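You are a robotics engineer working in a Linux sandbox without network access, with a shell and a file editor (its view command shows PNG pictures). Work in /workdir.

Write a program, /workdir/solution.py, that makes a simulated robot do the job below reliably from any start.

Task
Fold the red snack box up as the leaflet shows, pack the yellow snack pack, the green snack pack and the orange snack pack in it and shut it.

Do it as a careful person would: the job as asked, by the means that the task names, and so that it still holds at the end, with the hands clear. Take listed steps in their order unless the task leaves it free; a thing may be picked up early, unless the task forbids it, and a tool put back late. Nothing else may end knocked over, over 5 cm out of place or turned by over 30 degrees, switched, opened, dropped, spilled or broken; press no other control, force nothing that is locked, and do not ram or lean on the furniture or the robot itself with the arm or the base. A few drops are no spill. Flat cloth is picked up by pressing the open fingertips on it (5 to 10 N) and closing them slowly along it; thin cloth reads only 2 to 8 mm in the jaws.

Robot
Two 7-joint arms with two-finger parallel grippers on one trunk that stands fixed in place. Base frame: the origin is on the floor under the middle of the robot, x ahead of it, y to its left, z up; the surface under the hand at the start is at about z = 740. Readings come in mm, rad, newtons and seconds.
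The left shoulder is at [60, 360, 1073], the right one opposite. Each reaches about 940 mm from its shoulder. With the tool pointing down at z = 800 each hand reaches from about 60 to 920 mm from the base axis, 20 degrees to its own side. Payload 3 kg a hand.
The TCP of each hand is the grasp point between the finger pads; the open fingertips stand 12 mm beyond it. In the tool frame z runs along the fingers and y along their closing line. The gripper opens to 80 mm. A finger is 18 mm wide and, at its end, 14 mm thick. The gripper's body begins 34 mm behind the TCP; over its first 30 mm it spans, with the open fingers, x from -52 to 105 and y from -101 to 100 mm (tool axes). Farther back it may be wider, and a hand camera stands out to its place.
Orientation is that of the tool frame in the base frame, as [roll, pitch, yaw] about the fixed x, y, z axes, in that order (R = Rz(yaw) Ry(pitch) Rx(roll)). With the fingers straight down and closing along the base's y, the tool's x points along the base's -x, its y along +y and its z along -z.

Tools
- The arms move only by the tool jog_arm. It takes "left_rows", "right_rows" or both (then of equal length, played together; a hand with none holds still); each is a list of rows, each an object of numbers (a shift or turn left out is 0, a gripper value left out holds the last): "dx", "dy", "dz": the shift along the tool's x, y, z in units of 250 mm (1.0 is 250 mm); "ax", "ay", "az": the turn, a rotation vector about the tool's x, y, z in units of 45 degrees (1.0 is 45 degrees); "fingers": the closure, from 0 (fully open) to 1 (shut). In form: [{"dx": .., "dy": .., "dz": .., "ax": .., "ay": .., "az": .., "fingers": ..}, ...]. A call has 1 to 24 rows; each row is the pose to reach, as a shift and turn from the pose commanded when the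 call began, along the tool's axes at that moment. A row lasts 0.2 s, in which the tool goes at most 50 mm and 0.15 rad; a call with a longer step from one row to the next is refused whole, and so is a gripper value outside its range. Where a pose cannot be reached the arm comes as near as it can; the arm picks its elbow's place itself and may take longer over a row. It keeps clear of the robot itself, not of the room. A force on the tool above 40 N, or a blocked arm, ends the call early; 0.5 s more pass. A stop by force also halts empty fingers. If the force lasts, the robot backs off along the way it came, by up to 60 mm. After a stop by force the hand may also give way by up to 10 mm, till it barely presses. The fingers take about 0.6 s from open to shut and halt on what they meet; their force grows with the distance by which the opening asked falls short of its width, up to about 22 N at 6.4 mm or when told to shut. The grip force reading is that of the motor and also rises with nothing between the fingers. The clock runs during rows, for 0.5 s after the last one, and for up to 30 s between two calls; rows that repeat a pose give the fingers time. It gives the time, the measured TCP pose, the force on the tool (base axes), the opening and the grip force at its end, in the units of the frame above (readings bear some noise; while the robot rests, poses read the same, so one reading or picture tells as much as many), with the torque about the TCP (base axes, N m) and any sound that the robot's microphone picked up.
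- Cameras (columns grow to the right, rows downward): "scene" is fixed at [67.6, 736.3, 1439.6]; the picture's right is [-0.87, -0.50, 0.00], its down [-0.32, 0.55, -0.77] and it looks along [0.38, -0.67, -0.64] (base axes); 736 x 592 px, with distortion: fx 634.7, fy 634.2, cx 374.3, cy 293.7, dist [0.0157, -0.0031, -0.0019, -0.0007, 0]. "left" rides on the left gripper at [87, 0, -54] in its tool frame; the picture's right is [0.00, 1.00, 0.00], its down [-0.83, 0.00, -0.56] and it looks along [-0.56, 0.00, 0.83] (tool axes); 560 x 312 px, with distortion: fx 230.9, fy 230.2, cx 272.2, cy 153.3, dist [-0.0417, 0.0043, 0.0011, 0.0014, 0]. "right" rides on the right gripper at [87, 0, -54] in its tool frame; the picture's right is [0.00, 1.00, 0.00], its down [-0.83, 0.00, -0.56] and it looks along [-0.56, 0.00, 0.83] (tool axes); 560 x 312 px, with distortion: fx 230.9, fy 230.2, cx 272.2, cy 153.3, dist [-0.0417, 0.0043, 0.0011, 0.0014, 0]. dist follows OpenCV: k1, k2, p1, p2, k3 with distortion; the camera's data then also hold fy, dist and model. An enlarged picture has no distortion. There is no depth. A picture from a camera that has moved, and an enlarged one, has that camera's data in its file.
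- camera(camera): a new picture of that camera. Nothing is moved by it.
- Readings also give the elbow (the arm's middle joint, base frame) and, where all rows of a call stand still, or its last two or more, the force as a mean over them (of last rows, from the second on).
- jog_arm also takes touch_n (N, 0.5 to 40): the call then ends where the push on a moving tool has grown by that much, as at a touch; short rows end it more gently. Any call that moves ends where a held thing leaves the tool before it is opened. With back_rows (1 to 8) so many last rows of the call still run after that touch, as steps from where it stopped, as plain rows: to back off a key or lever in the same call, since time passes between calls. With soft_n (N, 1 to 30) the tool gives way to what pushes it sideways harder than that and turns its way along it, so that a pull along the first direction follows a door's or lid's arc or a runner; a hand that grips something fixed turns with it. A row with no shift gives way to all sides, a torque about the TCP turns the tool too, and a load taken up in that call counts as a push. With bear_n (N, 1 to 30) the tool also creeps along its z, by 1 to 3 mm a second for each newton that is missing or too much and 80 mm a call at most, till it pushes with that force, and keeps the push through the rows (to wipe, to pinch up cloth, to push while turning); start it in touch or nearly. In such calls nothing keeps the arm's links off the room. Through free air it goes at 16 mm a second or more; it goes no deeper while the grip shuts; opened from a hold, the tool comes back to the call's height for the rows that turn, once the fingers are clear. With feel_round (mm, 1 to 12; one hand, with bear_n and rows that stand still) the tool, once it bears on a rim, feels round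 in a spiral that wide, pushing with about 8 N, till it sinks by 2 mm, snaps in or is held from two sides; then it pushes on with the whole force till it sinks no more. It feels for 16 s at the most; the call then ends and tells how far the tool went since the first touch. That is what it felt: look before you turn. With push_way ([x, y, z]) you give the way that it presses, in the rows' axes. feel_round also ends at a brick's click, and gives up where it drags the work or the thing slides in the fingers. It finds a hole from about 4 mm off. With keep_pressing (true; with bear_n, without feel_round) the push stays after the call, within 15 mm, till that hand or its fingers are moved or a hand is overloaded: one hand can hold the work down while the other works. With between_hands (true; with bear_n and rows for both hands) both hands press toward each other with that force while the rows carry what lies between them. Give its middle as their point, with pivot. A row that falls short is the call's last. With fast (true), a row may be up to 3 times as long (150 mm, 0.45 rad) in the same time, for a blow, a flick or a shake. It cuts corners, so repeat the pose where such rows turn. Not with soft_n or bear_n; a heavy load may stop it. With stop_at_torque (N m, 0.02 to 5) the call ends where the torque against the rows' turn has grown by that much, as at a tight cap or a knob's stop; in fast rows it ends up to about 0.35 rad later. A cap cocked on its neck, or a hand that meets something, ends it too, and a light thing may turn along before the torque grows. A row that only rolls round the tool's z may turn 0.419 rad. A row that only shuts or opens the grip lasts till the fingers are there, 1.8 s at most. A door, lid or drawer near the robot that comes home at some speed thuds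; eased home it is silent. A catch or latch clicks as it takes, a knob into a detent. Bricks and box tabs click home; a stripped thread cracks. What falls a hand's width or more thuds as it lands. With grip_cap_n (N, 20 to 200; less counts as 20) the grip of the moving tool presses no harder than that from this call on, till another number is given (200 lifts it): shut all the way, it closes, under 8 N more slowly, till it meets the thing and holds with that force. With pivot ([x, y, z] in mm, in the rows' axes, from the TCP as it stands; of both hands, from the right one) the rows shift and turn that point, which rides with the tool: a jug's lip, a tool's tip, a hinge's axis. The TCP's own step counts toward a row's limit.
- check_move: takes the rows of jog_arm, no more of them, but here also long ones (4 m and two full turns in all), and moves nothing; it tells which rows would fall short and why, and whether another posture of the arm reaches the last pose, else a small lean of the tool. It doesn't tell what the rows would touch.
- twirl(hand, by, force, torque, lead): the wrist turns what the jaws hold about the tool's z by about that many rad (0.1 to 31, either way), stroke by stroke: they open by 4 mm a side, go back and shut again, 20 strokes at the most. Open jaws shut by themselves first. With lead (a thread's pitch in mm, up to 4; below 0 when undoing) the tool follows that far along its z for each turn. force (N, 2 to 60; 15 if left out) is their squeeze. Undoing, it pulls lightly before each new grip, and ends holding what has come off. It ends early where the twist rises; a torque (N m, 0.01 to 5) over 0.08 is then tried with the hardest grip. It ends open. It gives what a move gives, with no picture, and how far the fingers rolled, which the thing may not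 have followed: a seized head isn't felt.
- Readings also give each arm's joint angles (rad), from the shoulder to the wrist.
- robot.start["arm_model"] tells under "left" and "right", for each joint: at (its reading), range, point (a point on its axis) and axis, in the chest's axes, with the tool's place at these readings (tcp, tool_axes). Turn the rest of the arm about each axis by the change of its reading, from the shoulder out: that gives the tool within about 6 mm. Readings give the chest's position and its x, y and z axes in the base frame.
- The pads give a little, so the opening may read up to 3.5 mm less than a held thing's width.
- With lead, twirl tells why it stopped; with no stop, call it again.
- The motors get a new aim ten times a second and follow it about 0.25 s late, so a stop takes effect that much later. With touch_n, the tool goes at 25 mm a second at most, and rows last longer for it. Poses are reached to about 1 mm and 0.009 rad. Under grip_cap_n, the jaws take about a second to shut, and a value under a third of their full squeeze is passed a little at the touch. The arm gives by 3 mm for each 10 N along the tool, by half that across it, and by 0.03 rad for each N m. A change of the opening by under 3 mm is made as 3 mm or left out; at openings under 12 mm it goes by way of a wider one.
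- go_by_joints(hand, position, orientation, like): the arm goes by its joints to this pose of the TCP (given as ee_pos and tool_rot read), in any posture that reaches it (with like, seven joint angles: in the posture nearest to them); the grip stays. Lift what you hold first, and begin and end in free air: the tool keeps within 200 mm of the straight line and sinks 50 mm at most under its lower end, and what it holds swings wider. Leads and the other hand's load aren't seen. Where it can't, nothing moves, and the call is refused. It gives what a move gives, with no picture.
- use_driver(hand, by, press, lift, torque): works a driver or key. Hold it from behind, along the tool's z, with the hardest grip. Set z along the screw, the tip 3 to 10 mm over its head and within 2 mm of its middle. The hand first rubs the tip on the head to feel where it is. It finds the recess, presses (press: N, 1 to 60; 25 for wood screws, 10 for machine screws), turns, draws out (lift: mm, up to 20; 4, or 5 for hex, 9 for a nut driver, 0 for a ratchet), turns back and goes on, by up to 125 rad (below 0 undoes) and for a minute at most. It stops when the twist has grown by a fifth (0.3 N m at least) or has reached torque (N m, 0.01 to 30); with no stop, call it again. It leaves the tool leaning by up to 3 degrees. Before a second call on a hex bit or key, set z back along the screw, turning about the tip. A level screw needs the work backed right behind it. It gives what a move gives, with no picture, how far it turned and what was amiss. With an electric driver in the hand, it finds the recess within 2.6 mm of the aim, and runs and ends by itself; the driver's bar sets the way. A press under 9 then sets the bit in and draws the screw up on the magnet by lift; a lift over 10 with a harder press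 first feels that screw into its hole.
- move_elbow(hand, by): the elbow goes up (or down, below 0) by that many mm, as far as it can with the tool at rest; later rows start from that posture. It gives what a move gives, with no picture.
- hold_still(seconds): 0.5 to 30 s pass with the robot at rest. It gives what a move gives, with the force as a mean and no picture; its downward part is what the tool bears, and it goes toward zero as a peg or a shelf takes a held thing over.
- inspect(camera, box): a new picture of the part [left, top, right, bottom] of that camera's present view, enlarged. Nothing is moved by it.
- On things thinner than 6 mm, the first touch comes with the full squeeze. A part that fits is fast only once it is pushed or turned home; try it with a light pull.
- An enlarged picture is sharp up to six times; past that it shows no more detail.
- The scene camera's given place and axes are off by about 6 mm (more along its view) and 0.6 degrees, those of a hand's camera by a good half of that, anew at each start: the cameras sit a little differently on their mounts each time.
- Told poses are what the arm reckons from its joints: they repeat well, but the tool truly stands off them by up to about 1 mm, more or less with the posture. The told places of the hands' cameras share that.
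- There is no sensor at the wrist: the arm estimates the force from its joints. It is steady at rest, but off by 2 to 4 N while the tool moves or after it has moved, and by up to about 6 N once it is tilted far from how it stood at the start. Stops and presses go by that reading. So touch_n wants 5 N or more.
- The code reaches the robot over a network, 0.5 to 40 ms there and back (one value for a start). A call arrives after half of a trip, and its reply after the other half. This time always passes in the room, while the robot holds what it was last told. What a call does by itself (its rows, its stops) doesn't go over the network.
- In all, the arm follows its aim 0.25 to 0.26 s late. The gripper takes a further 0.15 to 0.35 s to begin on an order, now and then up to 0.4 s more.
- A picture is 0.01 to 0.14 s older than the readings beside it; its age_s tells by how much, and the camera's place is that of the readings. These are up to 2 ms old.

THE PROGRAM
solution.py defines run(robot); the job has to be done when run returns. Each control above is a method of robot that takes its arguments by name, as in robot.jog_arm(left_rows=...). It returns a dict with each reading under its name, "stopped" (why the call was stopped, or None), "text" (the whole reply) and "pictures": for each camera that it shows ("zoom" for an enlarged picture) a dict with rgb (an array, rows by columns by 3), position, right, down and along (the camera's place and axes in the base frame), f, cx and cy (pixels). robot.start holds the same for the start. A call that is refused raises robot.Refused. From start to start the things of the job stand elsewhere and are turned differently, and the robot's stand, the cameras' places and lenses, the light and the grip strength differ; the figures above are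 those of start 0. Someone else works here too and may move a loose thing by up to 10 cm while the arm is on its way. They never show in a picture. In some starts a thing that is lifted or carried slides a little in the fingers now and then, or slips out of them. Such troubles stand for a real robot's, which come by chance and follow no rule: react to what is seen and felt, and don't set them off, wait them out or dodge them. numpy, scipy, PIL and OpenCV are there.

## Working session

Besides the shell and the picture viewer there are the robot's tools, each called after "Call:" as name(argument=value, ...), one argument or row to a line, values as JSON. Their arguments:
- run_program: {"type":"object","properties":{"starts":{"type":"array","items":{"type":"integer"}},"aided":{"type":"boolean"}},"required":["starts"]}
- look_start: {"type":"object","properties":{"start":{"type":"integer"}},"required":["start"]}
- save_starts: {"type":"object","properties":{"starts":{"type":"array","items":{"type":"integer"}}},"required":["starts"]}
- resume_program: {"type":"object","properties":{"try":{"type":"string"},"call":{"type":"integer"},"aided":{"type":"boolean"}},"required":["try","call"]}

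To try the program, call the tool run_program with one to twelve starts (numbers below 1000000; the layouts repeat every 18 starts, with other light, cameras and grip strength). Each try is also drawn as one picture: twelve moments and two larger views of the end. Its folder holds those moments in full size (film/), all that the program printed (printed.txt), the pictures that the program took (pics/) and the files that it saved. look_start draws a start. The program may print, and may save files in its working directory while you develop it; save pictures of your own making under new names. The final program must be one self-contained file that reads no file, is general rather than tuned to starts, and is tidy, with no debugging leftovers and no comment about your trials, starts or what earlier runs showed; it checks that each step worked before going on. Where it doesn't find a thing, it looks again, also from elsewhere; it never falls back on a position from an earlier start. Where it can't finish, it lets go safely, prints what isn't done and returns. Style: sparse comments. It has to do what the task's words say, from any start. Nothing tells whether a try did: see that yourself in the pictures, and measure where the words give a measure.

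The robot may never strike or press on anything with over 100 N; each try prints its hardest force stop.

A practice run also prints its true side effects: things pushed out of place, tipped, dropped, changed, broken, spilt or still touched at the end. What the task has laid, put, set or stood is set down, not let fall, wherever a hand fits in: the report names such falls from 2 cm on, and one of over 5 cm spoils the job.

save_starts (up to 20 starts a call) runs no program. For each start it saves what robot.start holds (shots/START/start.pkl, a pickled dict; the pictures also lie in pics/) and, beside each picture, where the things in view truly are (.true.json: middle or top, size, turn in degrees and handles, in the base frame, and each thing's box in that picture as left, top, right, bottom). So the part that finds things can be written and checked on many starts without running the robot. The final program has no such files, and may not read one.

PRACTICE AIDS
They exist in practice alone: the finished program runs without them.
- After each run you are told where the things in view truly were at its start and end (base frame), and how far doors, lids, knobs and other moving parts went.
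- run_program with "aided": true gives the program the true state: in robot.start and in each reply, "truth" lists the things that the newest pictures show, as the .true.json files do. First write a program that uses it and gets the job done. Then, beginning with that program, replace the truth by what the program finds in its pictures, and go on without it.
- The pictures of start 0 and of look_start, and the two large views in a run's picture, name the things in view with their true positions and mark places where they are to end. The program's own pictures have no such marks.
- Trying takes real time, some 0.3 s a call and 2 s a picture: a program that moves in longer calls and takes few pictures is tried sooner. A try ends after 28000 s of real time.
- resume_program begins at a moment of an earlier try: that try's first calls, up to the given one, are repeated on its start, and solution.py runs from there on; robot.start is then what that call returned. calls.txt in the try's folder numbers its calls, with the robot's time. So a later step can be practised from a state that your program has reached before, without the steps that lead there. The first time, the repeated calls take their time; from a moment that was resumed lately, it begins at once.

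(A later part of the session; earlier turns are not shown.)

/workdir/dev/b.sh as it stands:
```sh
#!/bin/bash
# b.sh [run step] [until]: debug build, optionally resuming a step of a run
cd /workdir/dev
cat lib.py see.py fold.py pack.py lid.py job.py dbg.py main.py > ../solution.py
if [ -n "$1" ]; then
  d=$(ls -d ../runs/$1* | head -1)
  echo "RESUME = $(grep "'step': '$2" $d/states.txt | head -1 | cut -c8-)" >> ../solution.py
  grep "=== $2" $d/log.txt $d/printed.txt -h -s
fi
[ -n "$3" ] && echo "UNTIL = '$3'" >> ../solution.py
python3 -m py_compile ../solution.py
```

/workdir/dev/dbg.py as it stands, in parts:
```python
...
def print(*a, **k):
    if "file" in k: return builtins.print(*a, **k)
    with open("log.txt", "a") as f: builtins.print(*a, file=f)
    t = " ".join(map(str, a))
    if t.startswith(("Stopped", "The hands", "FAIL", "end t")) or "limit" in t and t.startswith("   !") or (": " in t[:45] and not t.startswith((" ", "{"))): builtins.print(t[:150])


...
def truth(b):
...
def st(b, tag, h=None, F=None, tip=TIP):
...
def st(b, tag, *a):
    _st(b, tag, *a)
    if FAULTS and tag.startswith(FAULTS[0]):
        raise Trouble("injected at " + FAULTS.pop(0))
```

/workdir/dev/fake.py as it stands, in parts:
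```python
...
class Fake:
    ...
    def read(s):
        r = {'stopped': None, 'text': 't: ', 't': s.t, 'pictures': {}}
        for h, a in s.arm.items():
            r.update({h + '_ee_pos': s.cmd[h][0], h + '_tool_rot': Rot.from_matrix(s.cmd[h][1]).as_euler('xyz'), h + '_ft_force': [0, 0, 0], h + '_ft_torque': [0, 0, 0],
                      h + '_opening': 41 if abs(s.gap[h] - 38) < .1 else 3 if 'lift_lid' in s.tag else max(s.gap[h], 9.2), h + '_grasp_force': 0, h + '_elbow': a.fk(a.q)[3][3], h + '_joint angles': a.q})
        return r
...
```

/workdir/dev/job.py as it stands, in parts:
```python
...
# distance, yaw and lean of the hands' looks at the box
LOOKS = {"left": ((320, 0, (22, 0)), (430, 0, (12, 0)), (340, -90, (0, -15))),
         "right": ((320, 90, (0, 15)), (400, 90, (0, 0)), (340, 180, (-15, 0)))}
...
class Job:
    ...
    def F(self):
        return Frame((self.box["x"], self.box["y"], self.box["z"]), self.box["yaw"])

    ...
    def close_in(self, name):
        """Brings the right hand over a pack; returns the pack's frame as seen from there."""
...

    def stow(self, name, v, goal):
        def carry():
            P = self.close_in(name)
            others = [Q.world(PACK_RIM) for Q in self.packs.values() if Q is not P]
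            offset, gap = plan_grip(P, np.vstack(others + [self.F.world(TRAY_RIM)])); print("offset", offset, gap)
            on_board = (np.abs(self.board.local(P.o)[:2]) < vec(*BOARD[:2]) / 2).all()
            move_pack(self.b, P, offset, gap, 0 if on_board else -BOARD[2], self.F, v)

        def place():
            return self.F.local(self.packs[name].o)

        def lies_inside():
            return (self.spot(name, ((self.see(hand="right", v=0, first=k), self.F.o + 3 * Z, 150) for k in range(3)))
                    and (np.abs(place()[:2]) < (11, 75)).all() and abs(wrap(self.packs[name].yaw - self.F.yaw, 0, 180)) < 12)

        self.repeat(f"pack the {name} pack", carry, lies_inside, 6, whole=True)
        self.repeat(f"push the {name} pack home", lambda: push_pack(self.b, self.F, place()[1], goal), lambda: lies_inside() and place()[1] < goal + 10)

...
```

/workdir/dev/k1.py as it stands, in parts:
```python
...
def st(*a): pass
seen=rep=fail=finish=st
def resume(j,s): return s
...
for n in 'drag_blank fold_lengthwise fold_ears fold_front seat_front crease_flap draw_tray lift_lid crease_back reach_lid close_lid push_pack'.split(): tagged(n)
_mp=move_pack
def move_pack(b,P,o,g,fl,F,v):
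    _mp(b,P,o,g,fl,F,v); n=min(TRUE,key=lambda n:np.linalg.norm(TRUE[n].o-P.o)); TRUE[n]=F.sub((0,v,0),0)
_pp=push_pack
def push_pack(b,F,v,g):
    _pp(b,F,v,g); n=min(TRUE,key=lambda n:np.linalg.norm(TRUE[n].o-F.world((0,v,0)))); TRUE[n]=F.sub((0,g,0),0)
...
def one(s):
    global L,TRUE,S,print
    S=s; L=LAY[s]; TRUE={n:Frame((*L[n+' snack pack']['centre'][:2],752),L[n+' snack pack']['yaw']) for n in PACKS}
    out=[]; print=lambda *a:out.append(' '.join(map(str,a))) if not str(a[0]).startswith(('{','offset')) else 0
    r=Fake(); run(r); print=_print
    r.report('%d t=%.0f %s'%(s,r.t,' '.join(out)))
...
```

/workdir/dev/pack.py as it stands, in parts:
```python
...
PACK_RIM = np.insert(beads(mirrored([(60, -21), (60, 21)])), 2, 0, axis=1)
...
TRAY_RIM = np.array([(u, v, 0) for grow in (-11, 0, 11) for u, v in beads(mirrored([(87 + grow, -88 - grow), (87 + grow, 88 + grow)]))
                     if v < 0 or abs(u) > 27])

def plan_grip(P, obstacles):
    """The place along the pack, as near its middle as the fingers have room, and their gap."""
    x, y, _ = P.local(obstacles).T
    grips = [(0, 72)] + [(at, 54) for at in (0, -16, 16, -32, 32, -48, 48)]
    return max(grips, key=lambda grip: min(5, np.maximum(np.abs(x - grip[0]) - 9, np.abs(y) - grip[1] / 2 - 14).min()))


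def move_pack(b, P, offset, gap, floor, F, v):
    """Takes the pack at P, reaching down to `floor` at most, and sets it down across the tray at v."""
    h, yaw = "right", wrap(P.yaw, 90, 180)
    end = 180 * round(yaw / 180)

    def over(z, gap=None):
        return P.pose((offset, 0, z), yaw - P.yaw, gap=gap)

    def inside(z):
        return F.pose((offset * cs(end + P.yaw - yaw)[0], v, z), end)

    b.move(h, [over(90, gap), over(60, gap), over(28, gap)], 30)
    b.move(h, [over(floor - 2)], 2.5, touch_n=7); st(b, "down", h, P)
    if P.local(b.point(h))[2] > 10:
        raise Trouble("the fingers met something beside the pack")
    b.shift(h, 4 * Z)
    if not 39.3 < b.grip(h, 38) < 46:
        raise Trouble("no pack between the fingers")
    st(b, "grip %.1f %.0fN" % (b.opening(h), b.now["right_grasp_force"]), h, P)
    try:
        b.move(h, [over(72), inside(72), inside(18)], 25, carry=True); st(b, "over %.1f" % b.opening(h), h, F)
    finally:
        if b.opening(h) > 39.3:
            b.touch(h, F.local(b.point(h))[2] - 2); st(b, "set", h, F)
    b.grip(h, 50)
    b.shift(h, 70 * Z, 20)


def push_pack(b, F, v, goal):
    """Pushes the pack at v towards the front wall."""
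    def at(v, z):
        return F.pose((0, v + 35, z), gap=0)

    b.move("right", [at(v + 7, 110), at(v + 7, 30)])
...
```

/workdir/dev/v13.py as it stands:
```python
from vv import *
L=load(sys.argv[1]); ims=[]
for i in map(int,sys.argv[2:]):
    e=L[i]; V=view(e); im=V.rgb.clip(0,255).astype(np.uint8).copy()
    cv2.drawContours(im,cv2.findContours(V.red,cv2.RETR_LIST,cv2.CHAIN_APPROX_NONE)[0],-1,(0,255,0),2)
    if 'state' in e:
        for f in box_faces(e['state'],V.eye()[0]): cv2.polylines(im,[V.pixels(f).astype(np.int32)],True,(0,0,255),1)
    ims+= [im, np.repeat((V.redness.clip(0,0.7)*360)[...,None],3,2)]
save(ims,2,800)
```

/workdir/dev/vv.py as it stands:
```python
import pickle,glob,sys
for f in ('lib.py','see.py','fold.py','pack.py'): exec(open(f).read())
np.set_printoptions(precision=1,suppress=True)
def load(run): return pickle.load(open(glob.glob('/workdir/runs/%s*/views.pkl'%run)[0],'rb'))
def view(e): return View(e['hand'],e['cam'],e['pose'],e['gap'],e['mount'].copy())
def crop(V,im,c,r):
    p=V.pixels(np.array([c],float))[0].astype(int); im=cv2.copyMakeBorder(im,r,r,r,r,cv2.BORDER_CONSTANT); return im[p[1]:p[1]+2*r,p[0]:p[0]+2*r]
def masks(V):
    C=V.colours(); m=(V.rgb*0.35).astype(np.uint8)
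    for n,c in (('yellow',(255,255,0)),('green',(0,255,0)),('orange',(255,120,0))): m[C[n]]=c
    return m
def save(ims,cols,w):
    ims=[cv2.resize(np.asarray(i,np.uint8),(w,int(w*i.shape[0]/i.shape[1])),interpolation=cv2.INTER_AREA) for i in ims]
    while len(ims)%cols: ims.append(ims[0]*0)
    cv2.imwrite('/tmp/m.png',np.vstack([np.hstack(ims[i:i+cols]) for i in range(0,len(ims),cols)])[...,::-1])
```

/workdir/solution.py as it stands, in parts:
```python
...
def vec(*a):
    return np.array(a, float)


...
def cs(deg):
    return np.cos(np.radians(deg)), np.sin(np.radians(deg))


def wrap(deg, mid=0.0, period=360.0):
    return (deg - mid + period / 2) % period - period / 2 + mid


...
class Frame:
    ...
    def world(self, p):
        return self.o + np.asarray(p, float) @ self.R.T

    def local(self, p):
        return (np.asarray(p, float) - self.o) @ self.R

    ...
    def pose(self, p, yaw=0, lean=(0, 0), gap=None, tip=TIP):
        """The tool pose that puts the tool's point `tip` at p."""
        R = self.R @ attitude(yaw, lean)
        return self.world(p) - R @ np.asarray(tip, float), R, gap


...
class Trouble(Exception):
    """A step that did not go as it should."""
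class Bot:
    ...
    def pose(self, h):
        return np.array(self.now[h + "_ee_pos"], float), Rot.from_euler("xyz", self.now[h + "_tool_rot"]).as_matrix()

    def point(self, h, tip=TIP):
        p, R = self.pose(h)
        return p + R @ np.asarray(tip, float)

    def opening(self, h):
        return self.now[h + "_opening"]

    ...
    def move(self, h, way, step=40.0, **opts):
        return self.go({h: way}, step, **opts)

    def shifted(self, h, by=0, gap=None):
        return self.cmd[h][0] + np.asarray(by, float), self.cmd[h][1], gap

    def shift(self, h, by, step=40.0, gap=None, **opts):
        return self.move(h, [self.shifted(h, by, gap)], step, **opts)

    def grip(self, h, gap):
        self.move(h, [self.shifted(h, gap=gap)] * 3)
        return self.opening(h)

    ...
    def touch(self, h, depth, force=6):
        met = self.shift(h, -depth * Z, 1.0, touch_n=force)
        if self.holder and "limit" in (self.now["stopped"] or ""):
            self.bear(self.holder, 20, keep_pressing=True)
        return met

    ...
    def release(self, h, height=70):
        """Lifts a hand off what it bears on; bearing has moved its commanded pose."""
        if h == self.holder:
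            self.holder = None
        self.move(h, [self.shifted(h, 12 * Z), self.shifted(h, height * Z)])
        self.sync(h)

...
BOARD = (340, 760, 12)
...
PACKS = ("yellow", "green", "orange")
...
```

Call:
resume_program(
  try="064_start1",
  call=369,
  aided=true,
)

```text
start 1: the program ran to its end; ended at 1003 s after 112 calls; force stops 1, the hardest at 40 N; side effects: none; picture: runs/065_start1/film.png
truly, at the start (base frame, mm): red snack box middle [436.0, 122.0, 753.0], turned 0.0 degrees; yellow snack pack middle [596.0, -211.0, 762.0], turned 39.0 degrees; red snack box inside top [436.0, 123.0, 755.0], turned 0.0 degrees; green snack pack middle [434.0, -172.0, 762.0], turned -92.0 degrees; orange snack pack middle [322.0, -156.0, 762.0], turned -100.0 degrees; red snack box right back ear middle [548.0, 237.0, 753.0], turned to 0.0 degrees (shut 90.0, open 0.0); red snack box back wall middle [437.0, 238.0, 753.0], turned to -0.0 degrees (shut 90.0, open 0.0); red snack box right side middle [547.0, 121.0, 753.0], turned to 0.0 degrees (shut 90.0, open 0.0); order box board middle [436.0, 128.0, 746.0], turned -90.0 degrees; red snack box right lid wing middle [539.0, 351.0, 753.0], turned to 0.0 degrees (shut 90.0, open 0.0); red snack box lid middle [438.0, 349.0, 753.0], turned to 0.0 degrees (shut 90.0, open 0.0); red snack box left back ear middle [326.0, 238.0, 753.0], turned to 0.0 degrees (shut 90.0, open 0.0); red snack box left side middle [325.0, 123.0, 753.0], turned to 0.0 degrees (shut 90.0, open 0.0); red snack box right front ear middle [546.0, 3.0, 753.0], turned to -0.0 degrees (shut 90.0, open 0.0); red snack box front wall middle [435.0, 5.0, 753.0], turned to -0.0 degrees (shut 90.0, open 0.0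); red snack box left lid wing middle [337.0, 353.0, 753.0], turned to 0.0 degrees (shut 90.0, open 0.0)
truly, at the end (base frame, mm): red snack box middle [445.0, -80.0, 753.0], turned 0.0 degrees; red snack box inside top [445.0, -79.0, 755.0], turned 0.0 degrees; red snack box wall top middle [444.0, -169.0, 803.0], turned to 85.2 degrees (shut 90.0, open 0.0); red snack box front wall middle [444.0, -172.0, 778.0], turned to 89.4 degrees (shut 90.0, open 0.0); red snack box inner wall middle [444.0, -165.0, 779.0], turned to 93.9 degrees (shut 90.0, open 0.0); red snack box lid flap middle [445.0, -161.0, 776.0], turned to 86.3 degrees (shut 90.0, open 0.0); red snack box lid middle [445.0, -74.0, 799.0], turned to 93.6 degrees (shut 90.0, open 0.0); red snack box left side middle [359.0, -80.0, 778.0], turned to 91.2 degrees (shut 90.0, open 0.0); red snack box left lid wing middle [363.0, -76.0, 780.0], turned to 89.4 degrees (shut 90.0, open 0.0); red snack box right side middle [531.0, -81.0, 778.0], turned to 91.6 degrees (shut 90.0, open 0.0); red snack box right lid wing middle [526.0, -77.0, 780.0], turned to 94.5 degrees (shut 90.0, open 0.0); red snack box back wall middle [446.0, 12.0, 778.0], turned to 88.4 degrees (shut 90.0, open 0.0); red snack box left back ear middle [387.0, 8.0, 777.0], turned to 89.8 degrees (shut 90.0, open 0.0)
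truly, parts that move: red snack box right back ear turns from 90 (shut) to 0 (open) degrees: 0 at the start, -59.8 to 152.5 on the way, 89.5 at the end; red snack box back wall turns from 90 (shut) to 0 (open) degrees: -0 at the start, -0.5 to 90.5 on the way, 88.4 at the end; red snack box right side turns from 90 (shut) to 0 (open) degrees: 0 at the start, 0 to 155 on the way, 91.6 at the end; red snack box right lid wing turns from 90 (shut) to 0 (open) degrees: 0 at the start, 0 to 164.5 on the way, 94.5 at the end; red snack box lid turns from 90 (shut) to 0 (open) degrees: 0 at the start, 0 to 93.6 on the way, 93.6 at the end; red snack box left back ear turns from 90 (shut) to 0 (open) degrees: 0 at the start, -71.9 to 154 on the way, 89.8 at the end; red snack box left side turns from 90 (shut) to 0 (open) degrees: 0 at the start, 0 to 158.8 on the way, 91.2 at the end; red snack box right front ear turns from 90 (shut) to 0 (open) degrees: -0 at the start, -52.5 to 152.9 on the way, 89.6 at the end
shut the lid: injected at free
FAIL call 20 t=811 box 446,-78,753 y0 t0  bw~53
shut the lid: injected at straddle
FAIL call 47 t=875 box 446,-78,753 y0 t0 
shut the lid: injected at tuck
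FAIL call 71 t=927 box 445,-79,753 y0 t0 
end t=1003 box 445,-80,753 y0 t0 nS=91 fS=92 fFE=90 FW=89 WT=85 IW=94 BW=88 LID=94 nW=89 fW=94 FL=86
```

```bash
cd /workdir/dev && grep -v "^60\|^112\|^62\|^slid\|^stop" ../runs/065_start1/log.txt | cut -c1-150
```

```text
=== shut the lid call 0 t=772
pinched 2.9 t=782 [-82.1 235.3  24.1] F[ 0.  -0.1  0.5] gap 2.9/22N box 447,-78,753 y0 t0 nS=91 fS=90 nFE=90 nBE=90 fBE=89 nW=90 fW=95 FL=73
lifted 2.9 t=784 [-81.8 225.7  54.6] F[ 1.1  0.3 -2.8] gap 2.9/22N box 448,-78,754 y0 t0 BW=8 LID=7
under t=787 [ 43.6 295.3  43.6] F[ 0.2  3.4 -0.5] gap 79.9/0N box 447,-78,754 y-1 t0 
let go t=790 box 447,-79,754 y-1 t0 
anchored t=796 box 447,-79,754 y-1 t0 fFE=90 FW=90 WT=86 IW=94 bw~8
free t=811 box 446,-78,753 y0 t0  bw~53
shut the lid: injected at free
FAIL call 20 t=811 box 446,-78,753 y0 t0  bw~53
SEE#0 l share 0.71 at 453.1 -77.1 0.8 err 8.1 0.9 -0.2 BW=21(53) LID=18(6) FL=69(73)
SEE#1 l share 0.91 at 444.7 -77.8 0.8 err -0.3 0.2 -0.2 BW=33(53) LID=13(6) FL=70(73)
reached 39 t=838 [ 42.9 258.2 123.5] F[-0.6  0.   0.4] gap 79.9/0N box 445,-78,753 y1 t0 BW=34 LID=6
anchored t=844 box 445,-78,754 y1 t0  bw~34
free t=858 box 445,-78,753 y1 t0  bw~53
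135 t=868 [ 42.    0.2 144.1] F[0.3 1.6 0.8] gap 79.9/0N box 445,-78,753 y0 t0 LID=44 bw~91
straddle t=875 [41.9 24.8 78.8] F[-0.7  1.7  1.1] gap 79.9/0N box 446,-78,753 y0 t0 LID=67
shut the lid: injected at straddle
FAIL call 47 t=875 box 446,-78,753 y0 t0 
SEE#2 l share 0.76 at 448.7 -77.7 0.3 err 2.7 0.3 0.3 BW=46(70) LID=34(35) FL=45(73)
SEE#3 l share 0.91 at 445.4 -78.1 0.2 err -0.6 -0.1 0.2 BW=45(70) LID=36(35) FL=70(73)
reached 70 t=905 [ 42.2 168.7 188.3] F[ 0.3  0.9 -0.2] gap 79.9/0N box 446,-78,753 y0 t0 BW=46 LID=35
135 t=913 [ 41.2  -0.5 144.8] F[0.  2.1 0.4] gap 79.9/0N box 446,-78,753 y0 t0 LID=56 bw~81
straddle t=920 [41.2 24.  79.3] F[-1.7  1.6  0.1] gap 79.9/0N box 446,-79,753 y0 t0 BW=90 LID=67
flap in t=924 [ -0.2 -72.   84.2] F[-0.1 -1.6  0.4] gap 79.7/0N box 446,-79,753 y0 t0 BW=89 LID=69 FL=106
tuck t=927 [  0.3 -75.4  60.8] F[-1.  -0.6  0.3] gap 79.7/0N box 445,-79,753 y0 t0 LID=78
shut the lid: injected at tuck
FAIL call 71 t=927 box 445,-79,753 y0 t0 
SEE#4 l share 0.75 at 447.9 -78.2 0.1 err 2.9 0.8 0.1 BW=47(67) LID=45(43) FL=69(73)
SEE#5 l share 0.92 at 444.9 -78.4 -0.0 err -0.1 0.6 -0.0 BW=50(67) LID=41(43) FL=70(73)
reached 79 t=952 [ 41.6 138.4 196.2] F[-0.9  0.7  0.9] gap 79.9/0N box 445,-79,753 y0 t0 BW=49 LID=43 FL=73
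135 t=960 [ 41.9  -1.2 149.1] F[1.  2.1 7. ] gap 78.5/0N box 446,-79,753 y0 t0 fBE=99 LID=59 fW=92 bw~77
straddle t=968 [41.6 23.8 80.1] F[-0.9  0.9  0.8] gap 79.9/0N box 445,-79,753 y0 t0 BW=90 LID=67
flap in t=972 [  0.3 -72.1  84.3] F[ 1.5 -3.8  1.7] gap 79.7/0N box 446,-79,753 y0 t0 BW=88 LID=69 FL=106
tuck t=974 [  0.1 -74.7  61.1] F[ 0.4 -2.5  0.9] gap 79.7/0N box 445,-80,753 y0 t0 LID=77
tuck t=977 [  0.1 -78.4  61.3] F[ 0.2 -2.6 -1.2] gap 79.7/0N box 446,-80,753 y0 t0 LID=84 FL=103
away t=978 box 445,-80,753 y0 t0 FL=92
home t=981 [42.  13.1 49. ] F[-0.3  0.8  1.4] gap 79.9/0N box 445,-80,753 y0 t0 LID=94 FL=86
8 up t=982 box 445,-80,753 y0 t0 
33 up t=984 box 445,-80,753 y0 t0 
left off t=986 box 445,-80,753 y0 t0  bw~89
SEE#6 l share 0.71 at 452.5 -80.2 -0.4 err 7.5 -0.2 -0.4 BW=89(88) LID=96(94) FL=88(86)
SEE#7 l share 0.99 at 444.8 -80.4 -0.5 err -0.2 -0.4 -0.5 BW=88(88) LID=92(94) FL=88(86)
end t=1003 box 445,-80,753 y0 t0 nS=91 fS=92 fFE=90 FW=89 WT=85 IW=94 BW=88 LID=94 nW=89 fW=94 FL=86
```

```bash
cd /workdir/dev && sed -i 's/    ims+= \[im, np.repeat.*/    ims.append(im)/; s/^save(ims,2,800)/save(ims,2,900)/' v13.py && python3 v13.py 065_start1 6 4
```

```text
(no output)
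```

View /tmp/m.png

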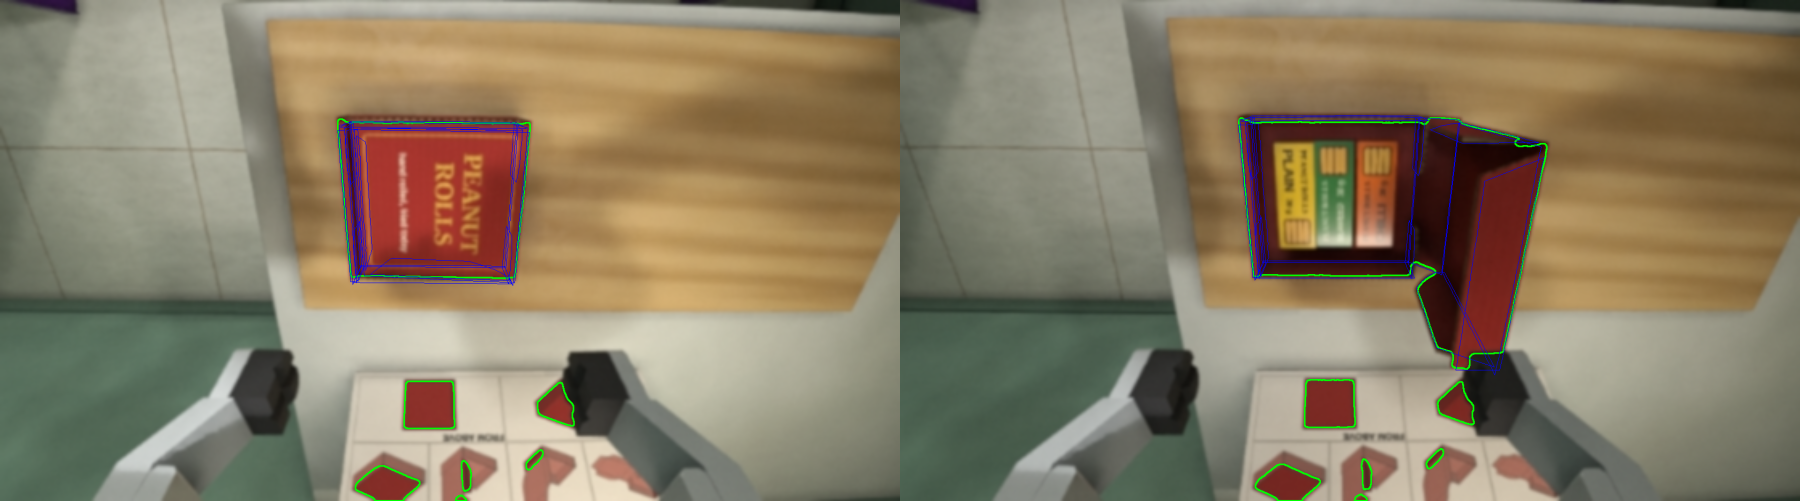

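```bash
cd /workdir/dev; sed -i 's/"left": ((320, 0, (22, 0)), (430, 0, (12, 0)),/"left": ((320, 0, (22, 0)), (420, 0, (20, 0)),/' job.py && grep -n "^LOOKS" job.py && python3 k1.py 5 3 17 4 | cut -c1-260; grep -n "=== pack" ../runs/064_start9/log.txt ../runs/064_start1/log.txt; grep "^PACKS" ../runs/064_start9/log.txt | head -3 | cut -c1-160
```

```text
9:LOOKS = {"left": ((320, 0, (22, 0)), (420, 0, (20, 0)), (340, -90, (0, -15))),
3 t=809 goal [384. 215. 752.] 0.0 [fold-sides: L out -8] [fold-ears/fold_earsr: arms 3, R q7 0] [fold-flap: L out -2]
5 t=788 goal [566. 162. 752.] 0.0 [find-blank: R reach 7] [fold-ears/fold_earsr: R q7 3] [fold-flap/fold_lengthwise1: arms -1]
4 t=763 goal [425.  63. 752.] 0.0 [pack-snacks: R q4 2]
17 t=791 goal [469. 270. 752.] 0.0 [fold-ears/fold_earsr: R q7 2] [fold-ears: L q4 1] [fold-ears/fold_earsl: L q4 0] [lock-wall/fold_frontFalse: L out -2] [fold-flap/fold_lengthwise1: arms 5]
../runs/064_start9/log.txt:80:=== pack the snacks call 195 t=403
../runs/064_start1/log.txt:84:=== pack the snacks call 204 t=424
PACKS#9 y [ 167. -312.] err [ 2. -0.] 0 | g [  51. -311.] err [ 0. -0.] 0 | o [-128. -336.] err [-1.  1.] -0
PACKS#18 g [  99. -304.] err [ 0. -0.] 0 | o [ -80. -331.] err [-1.  1.] -0 | y [ 215. -303.] err [1. 0.] 0
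PACKS#19 g [ 100. -303.] err [ 0. -0.] 0 | o [ -79. -331.] err [-1.  1.] -0 | y [-1. 29.] err [0. 2.] -0
```

```bash
cd /workdir/dev && cp pack.py old/pack_c9.py && python3 - <<'E'
def sub(f,a,b):
    s=open(f).read(); assert s.count(a)==1,(f,a,s.count(a)); open(f,'w').write(s.replace(a,b))
s=open('pack.py').read()
a=s.index('def plan_grip'); z=s.index('def push_pack')
s=s[:a]+'''def plan_grip(P, obstacles):
    """The fingers' room, the place along the pack, as near its middle as they have room, and their gap."""
    x, y, _ = P.local(obstacles).T
    grips = [(0, 72)] + [(at, 54) for at in (0, -16, 16, -32, 32, -48, 48)]
    rooms = [min(5, np.maximum(np.abs(x - at) - 9, np.abs(y) - gap / 2 - 14).min()) for at, gap in grips]
    return max(rooms), *grips[np.argmax(rooms)]


def grip_pack(b, P, offset, gap, floor):
    """Reaches down to `floor` at most; tells whether the pack is held."""
    h = "right"

    def over(z):
        return P.pose((offset, 0, z), wrap(P.yaw, 90, 180) - P.yaw, gap=gap)

    b.move(h, [over(90), over(55)], 30)
    if not b.move(h, [over(9)], 4, touch_n=8):
        b.touch(h, 11 - floor, 7)
    st(b, "down", h, P)
    low = P.local(b.point(h))[2] < 10
    b.shift(h, 4 * Z)
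    if low and 39.3 < b.grip(h, 38) < 46:
        st(b, "grip %.1f %.0fN" % (b.opening(h), b.now["right_grasp_force"]), h, P)
        return True
    b.grip(h, gap)
    b.shift(h, 70 * Z)
    return False


def draw_pack(b, P, side):
    """Draws a pack sideways with the fingertips on its top; one that stands on edge falls flat."""
    h = "right"
    b.move(h, [P.pose((0, 3 * side, z), wrap(P.yaw + 90, 90, 180) - P.yaw, gap=0) for z in (110, 80)])
    if b.touch(h, 74):
        st(b, "on top", h, P)
        b.move(h, [b.shifted(h, 40 * side * P.R[:, 1])], 4, bear_n=5); st(b, "drawn", h, P)
    b.release(h)


def carry_pack(b, P, offset, F, v):
    """Sets the pack, taken at P, down across the tray at v."""
    h, yaw = "right", wrap(P.yaw, 90, 180)
    end = 180 * round(yaw / 180)
    way = [P.pose((offset, 0, 72), yaw - P.yaw)] + [F.pose((offset * cs(end + P.yaw - yaw)[0], v, z), end) for z in (72, 30)]
    try:
        b.move(h, way, 25, carry=True); st(b, "over %.1f" % b.opening(h), h, F)
    finally:
        if b.opening(h) > 39.3:
            b.touch(h, F.local(b.point(h))[2] - 2); st(b, "set", h, F)
    b.grip(h, 50)
    b.shift(h, 70 * Z, 20)


'''+s[z:]
open('pack.py','w').write(s)
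s=open('job.py').read()
a=s.index('    def stow('); z=s.index('        def place():')
s=s[:a]+'''    def fetch(self, name):
        """Grips a pack; one that is hemmed in or doesn't lie flat is drawn free first."""
        for _ in range(4):
            P = self.close_in(name)
            obstacles = np.vstack([Q.world(PACK_RIM) for Q in self.packs.values() if Q is not P] + [self.F.world(TRAY_RIM)])
            room, offset, gap = plan_grip(P, obstacles); print("offset", offset, gap, round(room, 1)); tp(self)
            on_board = (np.abs(self.board.local(P.o)[:2]) < vec(*BOARD[:2]) / 2).all()
            if room > -2 and grip_pack(self.b, P, offset, gap, 0 if on_board else -BOARD[2]):
                return P, offset
            ends = {side: P.sub((0, 40 * side, 0), 0) for side in (-1, 1)}
            draw_pack(self.b, P, max(ends, key=lambda s: (plan_grip(ends[s], obstacles)[0], -abs(self.board.local(ends[s].o)[0]))))
        raise Trouble("the fingers get no hold")

    def stow(self, name, v, goal):
        def carry():
            carry_pack(self.b, *self.fetch(name), self.F, v)

'''+s[z:]
open('job.py','w').write(s)
sub('job.py','''and (np.abs(place()[:2]) < (11, 75)).all() and''','''and abs(place()[0]) < 11 and -51 < place()[1] < 75 and''')
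s=open('k1.py').read()
a=s.index('_mp=move_pack'); z=s.index('_pp=push_pack')
s=s[:a]+'''_mp=carry_pack
def carry_pack(b,P,o,F,v):
    _mp(b,P,o,F,v); n=min(TRUE,key=lambda n:np.linalg.norm(TRUE[n].o-P.o)); TRUE[n]=F.sub((0,v,0),0)
'''+s[z:]
s=s.replace('seen=rep=','tp=seen=rep=').replace("startswith(('{','offset'))","startswith('{') and not (a[0]=='offset' and a[3]>=5)")
open('k1.py','w').write(s)
E
cat >> dbg.py <<'E'


def tp(job):
    T = truth(job.b)
    print("   true", " | ".join("%s %s y%d t%d" % (n[0], job.F.local(T[n]["centre"]).round(), T[n]["yaw"], T[n]["tilt"]) for n in PACKS if n in T))


DROPS = []
_carry = carry_pack
def carry_pack(b, P, offset, F, v):
    drop = DROPS and DROPS.pop(0)
    if drop:
        b.move("right", [b.shifted("right", 70 * Z), F.pose((*drop[:2], 72), drop[2])], 25)
        b.grip("right", 60)
        raise Trouble("injected drop at %s" % (drop,))
    _carry(b, P, offset, F, v)
E
python3 k1.py 0 1 2 3 4 5 6 7 8 9 10 11 12 13 14 15 16 17 | sed 's/\[fold.*//' | cut -c1-120 | grep "offset\|Stop"; ./b.sh 064_start9 'pack the snacks' 'pack the snacks' && echo "DROPS[:] = [(0,-96,0), (0,-80,0), None, (10,-20,0), (0,-116,0), None, (40,-85,25), (0,30,180)]" >> ../solution.py
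```

```text
0 t=799 goal [392. 100. 752.] 0.0 offset 48 54 4.7 
=== pack the snacks call 195 t=403
```

Call:
resume_program(
  try="064_start9",
  call=195,
  aided=true,
)

```text
start 9: the program ran to its end; ended at 838 s after 233 calls; force stops 0; side effects: green snack pack was let fall 4 cm into its place; picture: runs/066_start9/film.png
truly, at the start (base frame, mm): red snack box middle [445.0, 163.0, 753.0], turned 0.0 degrees; yellow snack pack middle [611.0, -149.0, 762.0], turned 39.0 degrees; red snack box inside top [445.0, 165.0, 755.0], turned 0.0 degrees; green snack pack middle [496.0, -148.0, 762.0], turned 81.0 degrees; orange snack pack middle [318.0, -174.0, 762.0], turned -69.0 degrees; order box leaflet middle [748.0, 200.0, 873.0], turned -82.0 degrees; red snack box right side middle [556.0, 164.0, 753.0], turned to 0.0 degrees (shut 90.0, open 0.0); red snack box right back ear middle [556.0, 279.0, 753.0], turned to 0.0 degrees (shut 90.0, open 0.0); red snack box inner wall middle [445.0, -8.0, 753.0], turned to 0.0 degrees (shut 90.0, open 0.0); red snack box right front ear middle [556.0, 46.0, 753.0], turned to -0.0 degrees (shut 90.0, open 0.0); order box board middle [445.0, 170.0, 746.0], turned -90.0 degrees; red snack box wall top middle [445.0, 19.0, 753.0], turned to -0.0 degrees (shut 90.0, open 0.0); red snack box back wall middle [445.0, 280.0, 753.0], turned to -0.0 degrees (shut 90.0, open 0.0); red snack box right lid wing middle [546.0, 394.0, 753.0], turned to 0.0 degrees (shut 90.0, open 0.0); red snack box front wall middle [445.0, 47.0, 753.0], turned to -0.0 degrees (shut 90.0, open 0.0); red snack box lid middle [445.0, 391.0, 753.0], turned to 0.0 degrees (shut 90.0, open 0.0)
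truly, at the end (base frame, mm): red snack box middle [404.0, 211.0, 753.0], turned -1.0 degrees; yellow snack pack middle [403.0, 173.0, 765.0], turned -1.0 degrees; red snack box inside top [404.0, 212.0, 755.0], turned -1.0 degrees; green snack pack middle [413.0, 212.0, 775.0], turned -1.0 degrees; orange snack pack middle [318.0, -174.0, 762.0], turned -69.0 degrees; red snack box lid flap middle [410.0, 544.0, 754.0], turned to 0.1 degrees (shut 90.0, open 0.0); red snack box lid middle [408.0, 438.0, 754.0], turned to -0.0 degrees (shut 90.0, open 0.0); red snack box right lid wing middle [509.0, 439.0, 754.0], turned to 0.1 degrees (shut 90.0, open 0.0); red snack box left lid wing middle [307.0, 443.0, 754.0], turned to 0.1 degrees (shut 90.0, open 0.0); red snack box right back ear middle [464.0, 298.0, 778.0], turned to 88.4 degrees (shut 90.0, open 0.0); red snack box back wall middle [406.0, 327.0, 753.0], turned to 0.0 degrees (shut 90.0, open 0.0); red snack box left back ear middle [347.0, 301.0, 777.0], turned to 88.4 degrees (shut 90.0, open 0.0); red snack box right side middle [490.0, 209.0, 778.0], turned to 90.6 degrees (shut 90.0, open 0.0); red snack box left side middle [318.0, 212.0, 778.0], turned to 91.4 degrees (shut 90.0, open 0.0); order box board middle [445.0, 170.0, 746.0], turned -90.0 degrees; red snack box wall top middle [402.0, 122.0, 803.0], turned to 87.1 degrees (shut 90.0, open 0.0)
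truly, parts that move: red snack box right side turns from 90 (shut) to 0 (open) degrees: 0 at the start, 0 to 155.1 on the way, 90.6 at the end; red snack box right back ear turns from 90 (shut) to 0 (open) degrees: 0 at the start, -60 to 153.1 on the way, 88.4 at the end; red snack box inner wall turns from 90 (shut) to 0 (open) degrees: 0 at the start, -0.5 to 107.4 on the way, 92.1 at the end; red snack box right front ear turns from 90 (shut) to 0 (open) degrees: -0 at the start, -52.4 to 152.3 on the way, 89.6 at the end; red snack box wall top turns from 90 (shut) to 0 (open) degrees: -0 at the start, -0.1 to 98.4 on the way, 87.1 at the end; red snack box back wall turns from 90 (shut) to 0 (open) degrees: -0 at the start, -0.8 to 1.7 on the way, 0 at the end; red snack box right lid wing turns from 90 (shut) to 0 (open) degrees: 0 at the start, 0 to 0.1 on the way, 0.1 at the end; red snack box front wall turns from 90 (shut) to 0 (open) degrees: -0 at the start, -0 to 90.5 on the way, 89.4 at the end
pack the yellow pack: injected drop at (0, -96, 0)
FAIL call 10 t=425 box 402,157,753 y-1 t0 nS=91 nBE=89 fBE=89
pack the yellow pack: injected drop at (0, -80, 0)
FAIL call 39 t=485 box 402,158,754 y-1 t0 
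pack the yellow pack: the fingers get no hold
FAIL call 109 t=624 box 403,207,753 y-1 t0 
pack the green pack: injected drop at (10, -20, 0)
FAIL call 174 t=745 box 404,211,753 y-1 t0 
pack the green pack: out of reach
FAIL call 223 t=833 box 404,211,753 y-1 t0 
Stopped: out of reach. Not done: pack the snacks.
end t=838 box 404,211,753 y-1 t0 nS=91 fS=91 nBE=88 fBE=88 WT=87 BW=0 LID=-0 nW=0 fW=0 FL=0
```

```bash
cd /workdir/dev && grep -v "^SEE" ../runs/066_start9/log.txt | sed 's/ gap [0-9.]*\/[0-9]*N//; s/^PACKS\(#[0-9]*\).*\(y \[[^|]*\).*/P\1 \2/' | awk '!/^P#/ || NR%1==0' | cut -c1-130 | head -90
```

```text
=== pack the snacks call 0 t=403
P#0 y [ 215. -303.] err [1. 0.] 0
offset 0 72 5
   true y [ 214. -303.   10.] y39 t0 | g [  99. -304.   10.] y81 t0 | o [ -79. -332.   10.] y-69 t0
down t=416 [ 0.6 -0.2  0.2] F[-0.1 -1.5  5.4] box 402,157,754 y-1 t0 fS=91 nFE=90 fFE=90 FW=89 WT=87 IW=92
grip 41.3 18N t=419 [ 0.7 -0.3  1.5] F[ 1.7 -2.1  0.5] box 402,157,754 y-1 t0 
pack the yellow pack: injected drop at (0, -96, 0)
FAIL call 10 t=425 box 402,157,753 y-1 t0 nS=91 nBE=89 fBE=89
P#1 y [   0. -132.] err [1. 4.] -5
P#2 y [   0. -133.] err [1. 4.] -5
P#3 y [   1. -131.] err [1. 4.] -5
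P#4 y [   3. -135.] err [3. 1.] -1
offset 48 54 -4.5
   true y [  -0. -136.   10.] y-1 t180 | g [ 101. -303.   10.] y81 t0 | o [ -77. -332.   10.] y-69 t0
on top t=457 [-1.2 -3.8 17.3] F[-0.1 -2.6  8.3] box 402,157,753 y-1 t0 
drawn t=459 [ -1.2 -42.6  17.3] F[1.5 2.1 5. ] box 402,157,753 y-1 t0 
P#5 y [   1. -171.] err [ 0. -1.] 0
offset 0 72 5
   true y [   0. -171.   10.] y0 t180 | g [ 101. -303.   10.] y81 t0 | o [ -77. -332.   10.] y-69 t0
down t=479 [-0.5 -0.6  3. ] F[0.8 0.  0.3] box 402,158,753 y-1 t0 
grip 41.0 13N t=482 [-0.3 -0.5  6.8] F[ 0.8 -0.7 -0.6] box 402,158,753 y-1 t0 
pack the yellow pack: injected drop at (0, -80, 0)
FAIL call 39 t=485 box 402,158,754 y-1 t0 
P#6 y [  6. -69.] err [5. 2.] 7
P#7 y [  5. -70.] err [5. 2.] 7
P#8 y [  6. -68.] err [5. 2.] 7
PACKS#9 g [  94. -247.] err [-5. 57.] -87 | o [ -9. -57.] err [ 73. 274.] 63
P#10 y [ 33. -81.] err [ 32. -12.] 7
P#11 y [ -6. -70.] err [-7.  0.] 7
offset 0 54 -7.7
   true y [  0. -70.  24.] y-1 t90 | g [ 100. -303.   10.] y81 t0 | o [ -77. -332.   10.] y-69 t0
on top t=520 [-0.3  2.9 42.2] F[ 0.8 -0.9  2.9] box 402,158,753 y-1 t0 
drawn t=523 [-0.  43.3 40.6] F[ 1.7 -1.8  0.4] box 400,157,753 y-1 t0 
PACKS#12 g [  94. -247.] err [-5. 57.] -87 | o [ -9. -57.] err [ 73. 274.] 63
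PACKS#13 g [  94. -247.] err [-5. 57.] -87 | o [ -9. -57.] err [ 73. 274.] 63
P#14 y [ -5. -39.] err [-2.  2.] 1
offset -16 54 -6.9
   true y [ -3. -40.  13.] y-1 t0 | g [ 100. -303.   10.] y81 t0 | o [ -77. -332.   10.] y-69 t0
on top t=553 [-0.7  3.4 20.2] F[ 1.8 -0.1  2.2] box 400,157,753 y-1 t0 
drawn t=556 [-1.1 42.9 19.2] F[ 1.7 -1.1  0.3] box 400,163,753 y-1 t0 
PACKS#15 g [  94. -247.] err [-5. 57.] -87 | o [ -9. -57.] err [ 73. 274.] 63
P#16 y [  5. -38.] err [ 7. -4.] 1
P#17 y [  5. -38.] err [ 7. -4.] 1
offset 16 54 -6.7
   true y [ -2. -34.  13.] y-1 t0 | g [ 100. -303.   10.] y81 t0 | o [ -77. -332.   10.] y-69 t0
on top t=587 [-0.2  3.8 20.3] F[ 2.1 -0.8  0.9] box 401,163,753 y-1 t0 
drawn t=589 [ 0.6 43.7 20.1] F[ 2.6 -5.1  5.3] box 402,185,753 y-1 t0 
PACKS#18 g [  94. -247.] err [-5. 57.] -87 | o [ -9. -57.] err [ 73. 274.] 63
P#19 y [-22. -13.] err [-21.  -2.] 1
P#20 y [-22. -13.] err [-21.  -2.] 1
offset 48 54 -6.7
   true y [ -2. -11.  13.] y-1 t0 | g [ 100. -303.   10.] y81 t0 | o [ -77. -332.   10.] y-69 t0
on top t=620 [ 1.4  3.6 20.4] F[ 1.1 -0.1  1.4] box 402,185,753 y-1 t0 
drawn t=622 [ 1.1 43.2 20.2] F[ 0.8 -3.5  4. ] box 403,207,753 y-1 t0 
pack the yellow pack: the fingers get no hold
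FAIL call 109 t=624 box 403,207,753 y-1 t0 
P#22 y [ -4. -35.] err [-2.  4.] 1
P#23 y [ -4. -35.] err [-2.  4.] 1
P#24 y [ -3. -34.] err [-2.  4.] 1
PACKS#25 g [  95. -296.] err [-5. 57.] -87 | o [  -9. -107.] err [ 73. 274.] 63
P#26 y [  6. -42.] err [ 7. -5.] 1
P#27 y [  6. -42.] err [ 7. -5.] 1
offset 48 54 -5.3
   true y [ -2. -38.  13.] y-1 t0 | g [ 101. -353.   10.] y81 t0 | o [ -76. -382.   10.] y-69 t0
on top t=663 [ 0.2  3.8 20.2] F[ 0. -2.  8.] box 403,207,753 y-1 t0 
drawn t=666 [ 0.6 43.8 21.7] F[ 2.1 -2.2  8.3] box 404,217,753 y-1 t0 
PACKS#28 g [  95. -296.] err [-5. 57.] -87 | o [  -9. -107.] err [ 73. 274.] 63
P#29 y [  7. -27.] err [ 8. -3.] 1
P#30 y [ -1. -23.] err [-0.  2.] -0
offset 0 54 5
   true y [ -1. -25.  13.] y-1 t0 | g [ 101. -353.   10.] y81 t0 | o [ -76. -382.   10.] y-69 t0
down t=691 [-0.1  0.8  2.8] F[ 1.8 -0.8  0.6] box 404,215,753 y-1 t0 
grip 41.0 14N t=693 [ 0.5 -0.   7. ] F[ 0.5  0.2 -0.4] box 404,215,753 y-1 t0 
over 41.0 t=695 [ 0.2 25.9 30.7] F[ 0.9 -0.8  0.2] box 404,215,753 y-1 t0 
set t=701 [ 0.  25.7  9.9] F[1.1 0.  0.4] box 404,216,753 y-1 t0 
P#31 y [-1. 19.] err [-0.  2.] -0
pushed t=717 [-0.2 -3.8 10.4] F[ 1.3 -0.7  0.3] box 404,211,753 y-1 t0 
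P#32 y [  0. -37.] err [-0.  0.] 1
P#33 y [  0. -37.] err [-0.  0.] 1 
offset 0 72 5
   true y [  1. -38.  13.] y-1 t0 | g [ 100. -357.   10.] y81 t0 | o [ -77. -386.   10.] y-69 t0
down t=737 [-0.5  0.6 -2. ] F[ 1.6 -0.3  1.5] box 404,211,753 y-1 t0 
grip 41.0 14N t=739 [-0.5  0.9  1.5] F[ 1.  -0.7  0.8] box 404,211,753 y-1 t0 
pack the green pack: injected drop at (10, -20, 0)
FAIL call 174 t=745 box 404,211,753 y-1 t0 
P#34 y [  0. -37.] err [-0.  0.] 1 
P#35 y [ -0. -38.] err [-0.  0.] 1 
P#36 y [ -0. -38.] err [-0.  0.] 1 
P#37 y [ 47. -51.] err [ 47. -14.] 25 
P#38 y [ 47. -51.] err [ 47. -14.] 25 
```

```bash
cd /workdir/dev; grep -v "^SEE" ../runs/066_start9/log.txt | sed 's/ gap [0-9.]*\/[0-9]*N//' | cut -c1-190 | sed -n '86,130p'; tail -4 ../runs/066_start9/joints.txt | cut -d' ' -f1,2,10-
```

```text
PACKS#34 o [ -67. -366.] err [11. 20.] 9 | y [  0. -37.] err [-0.  0.] 1 | g [  2. -15.] err [-7.  4.] 1
PACKS#35 o [ -67. -367.] err [11. 20.] 9 | y [ -0. -38.] err [-0.  0.] 1 | g [ 9. -8.] err [ 0. 12.] 1
PACKS#36 o [ -67. -367.] err [11. 20.] 9 | y [ -0. -38.] err [-0.  0.] 1 | g [-24.  11.] err [-33.  31.] -89
PACKS#37 o [ -67. -367.] err [11. 20.] 9 | y [ 47. -51.] err [ 47. -14.] 25 | g [ 16. -38.] err [  6. -18.] 1
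PACKS#38 o [ -67. -367.] err [11. 20.] 9 | y [ 47. -51.] err [ 47. -14.] 25 | g [ 10. -19.] err [1. 1.] -1
offset -48 54 5
   true y [  0. -38.  13.] y-1 t0 | g [  9. -20.  33.] y-1 t0 | o [ -77. -387.   10.] y-69 t0
down t=772 [-47.7   0.5  20.2] F[1.3 0.2 2.1] box 404,211,753 y-1 t0 
on top t=788 [ 0.5  2.7 40.4] F[ 0.8 -0.5  1. ] box 404,211,753 y-1 t0 
drawn t=791 [ 0.4 42.8 30.9] F[ 1.8 -1.7  0.2] box 404,211,753 y-1 t0 
PACKS#39 o [ -67. -367.] err [11. 20.] 9 | y [  3. -40.] err [ 2. -2.] 1 | g [3. 4.] err [-5.  2.] 2
PACKS#40 o [ -67. -367.] err [11. 20.] 9 | y [  3. -40.] err [ 2. -2.] 1 | g [3. 4.] err [-5.  2.] 2
PACKS#41 o [ -67. -367.] err [11. 20.] 9 | y [  3. -40.] err [ 2. -2.] 1 | g [-29.   0.] err [-38.  -0.] -0
offset -32 54 -5.2
   true y [  0. -38.  13.] y-1 t0 | g [ 8.  1. 23.] y-2 t35 | o [ -77. -387.   10.] y-69 t0
on top t=819 [-0.3  2.1 37.1] F[ 0.4 -0.8  3.1] box 404,211,753 y-1 t0 
drawn t=821 [-0.2 42.4 21.2] F[ 0.6 -1.2  0.8] box 404,211,753 y-1 t0 
PACKS#42 o [ -67. -367.] err [11. 20.] 9 | y [  2. -35.] err [1. 3.] 1 | g [8. 3.] err [-1.  1.] 1
PACKS#43 o [ -67. -367.] err [11. 20.] 9 | y [  2. -35.] err [1. 3.] 1 | g [8. 3.] err [-1.  1.] 1
   ! t=832.8 right hand out of reach, approached as far as the arm can: row 2 (row 2: the arm would meet the other arm; short by 11.0 mm and 0.0 rad)
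   ! t=832.8 right off by [-14.3  14.7 -25.3] F [ 0.3  0.  -0.5]
pack the green pack: out of reach
FAIL call 223 t=833 box 404,211,753 y-1 t0 
   ! t=833.8 right hand out of reach, approached as far as the arm can: row 2 (row 2: the arm would meet the other arm; short by 30.0 mm and 0.0 rad)
   ! t=833.8 right off by [ -3.5  14.9 -25.3] F [ 0.1  0.2 -0.7]
Stopped: out of reach. Not done: pack the snacks.
end t=838 box 404,211,753 y-1 t0 nS=91 fS=91 nBE=88 fBE=88 WT=87 BW=0 LID=-0 nW=0 fW=0 FL=0
829.5 right 180.800 -162.000 1303.000 387.800 230.300 929.000 177.593 -0.163 0.213
832.8 right 181.000 -79.200 1187.000 392.900 264.400 904.700 177.726 -0.243 22.003
833.8 right 181.000 -79.200 1187.000 392.900 264.400 904.700 177.726 -0.243 22.003
835.7 right 150.000 -205.000 1346.100 408.300 56.000 930.800 177.670 -0.228 21.831
```

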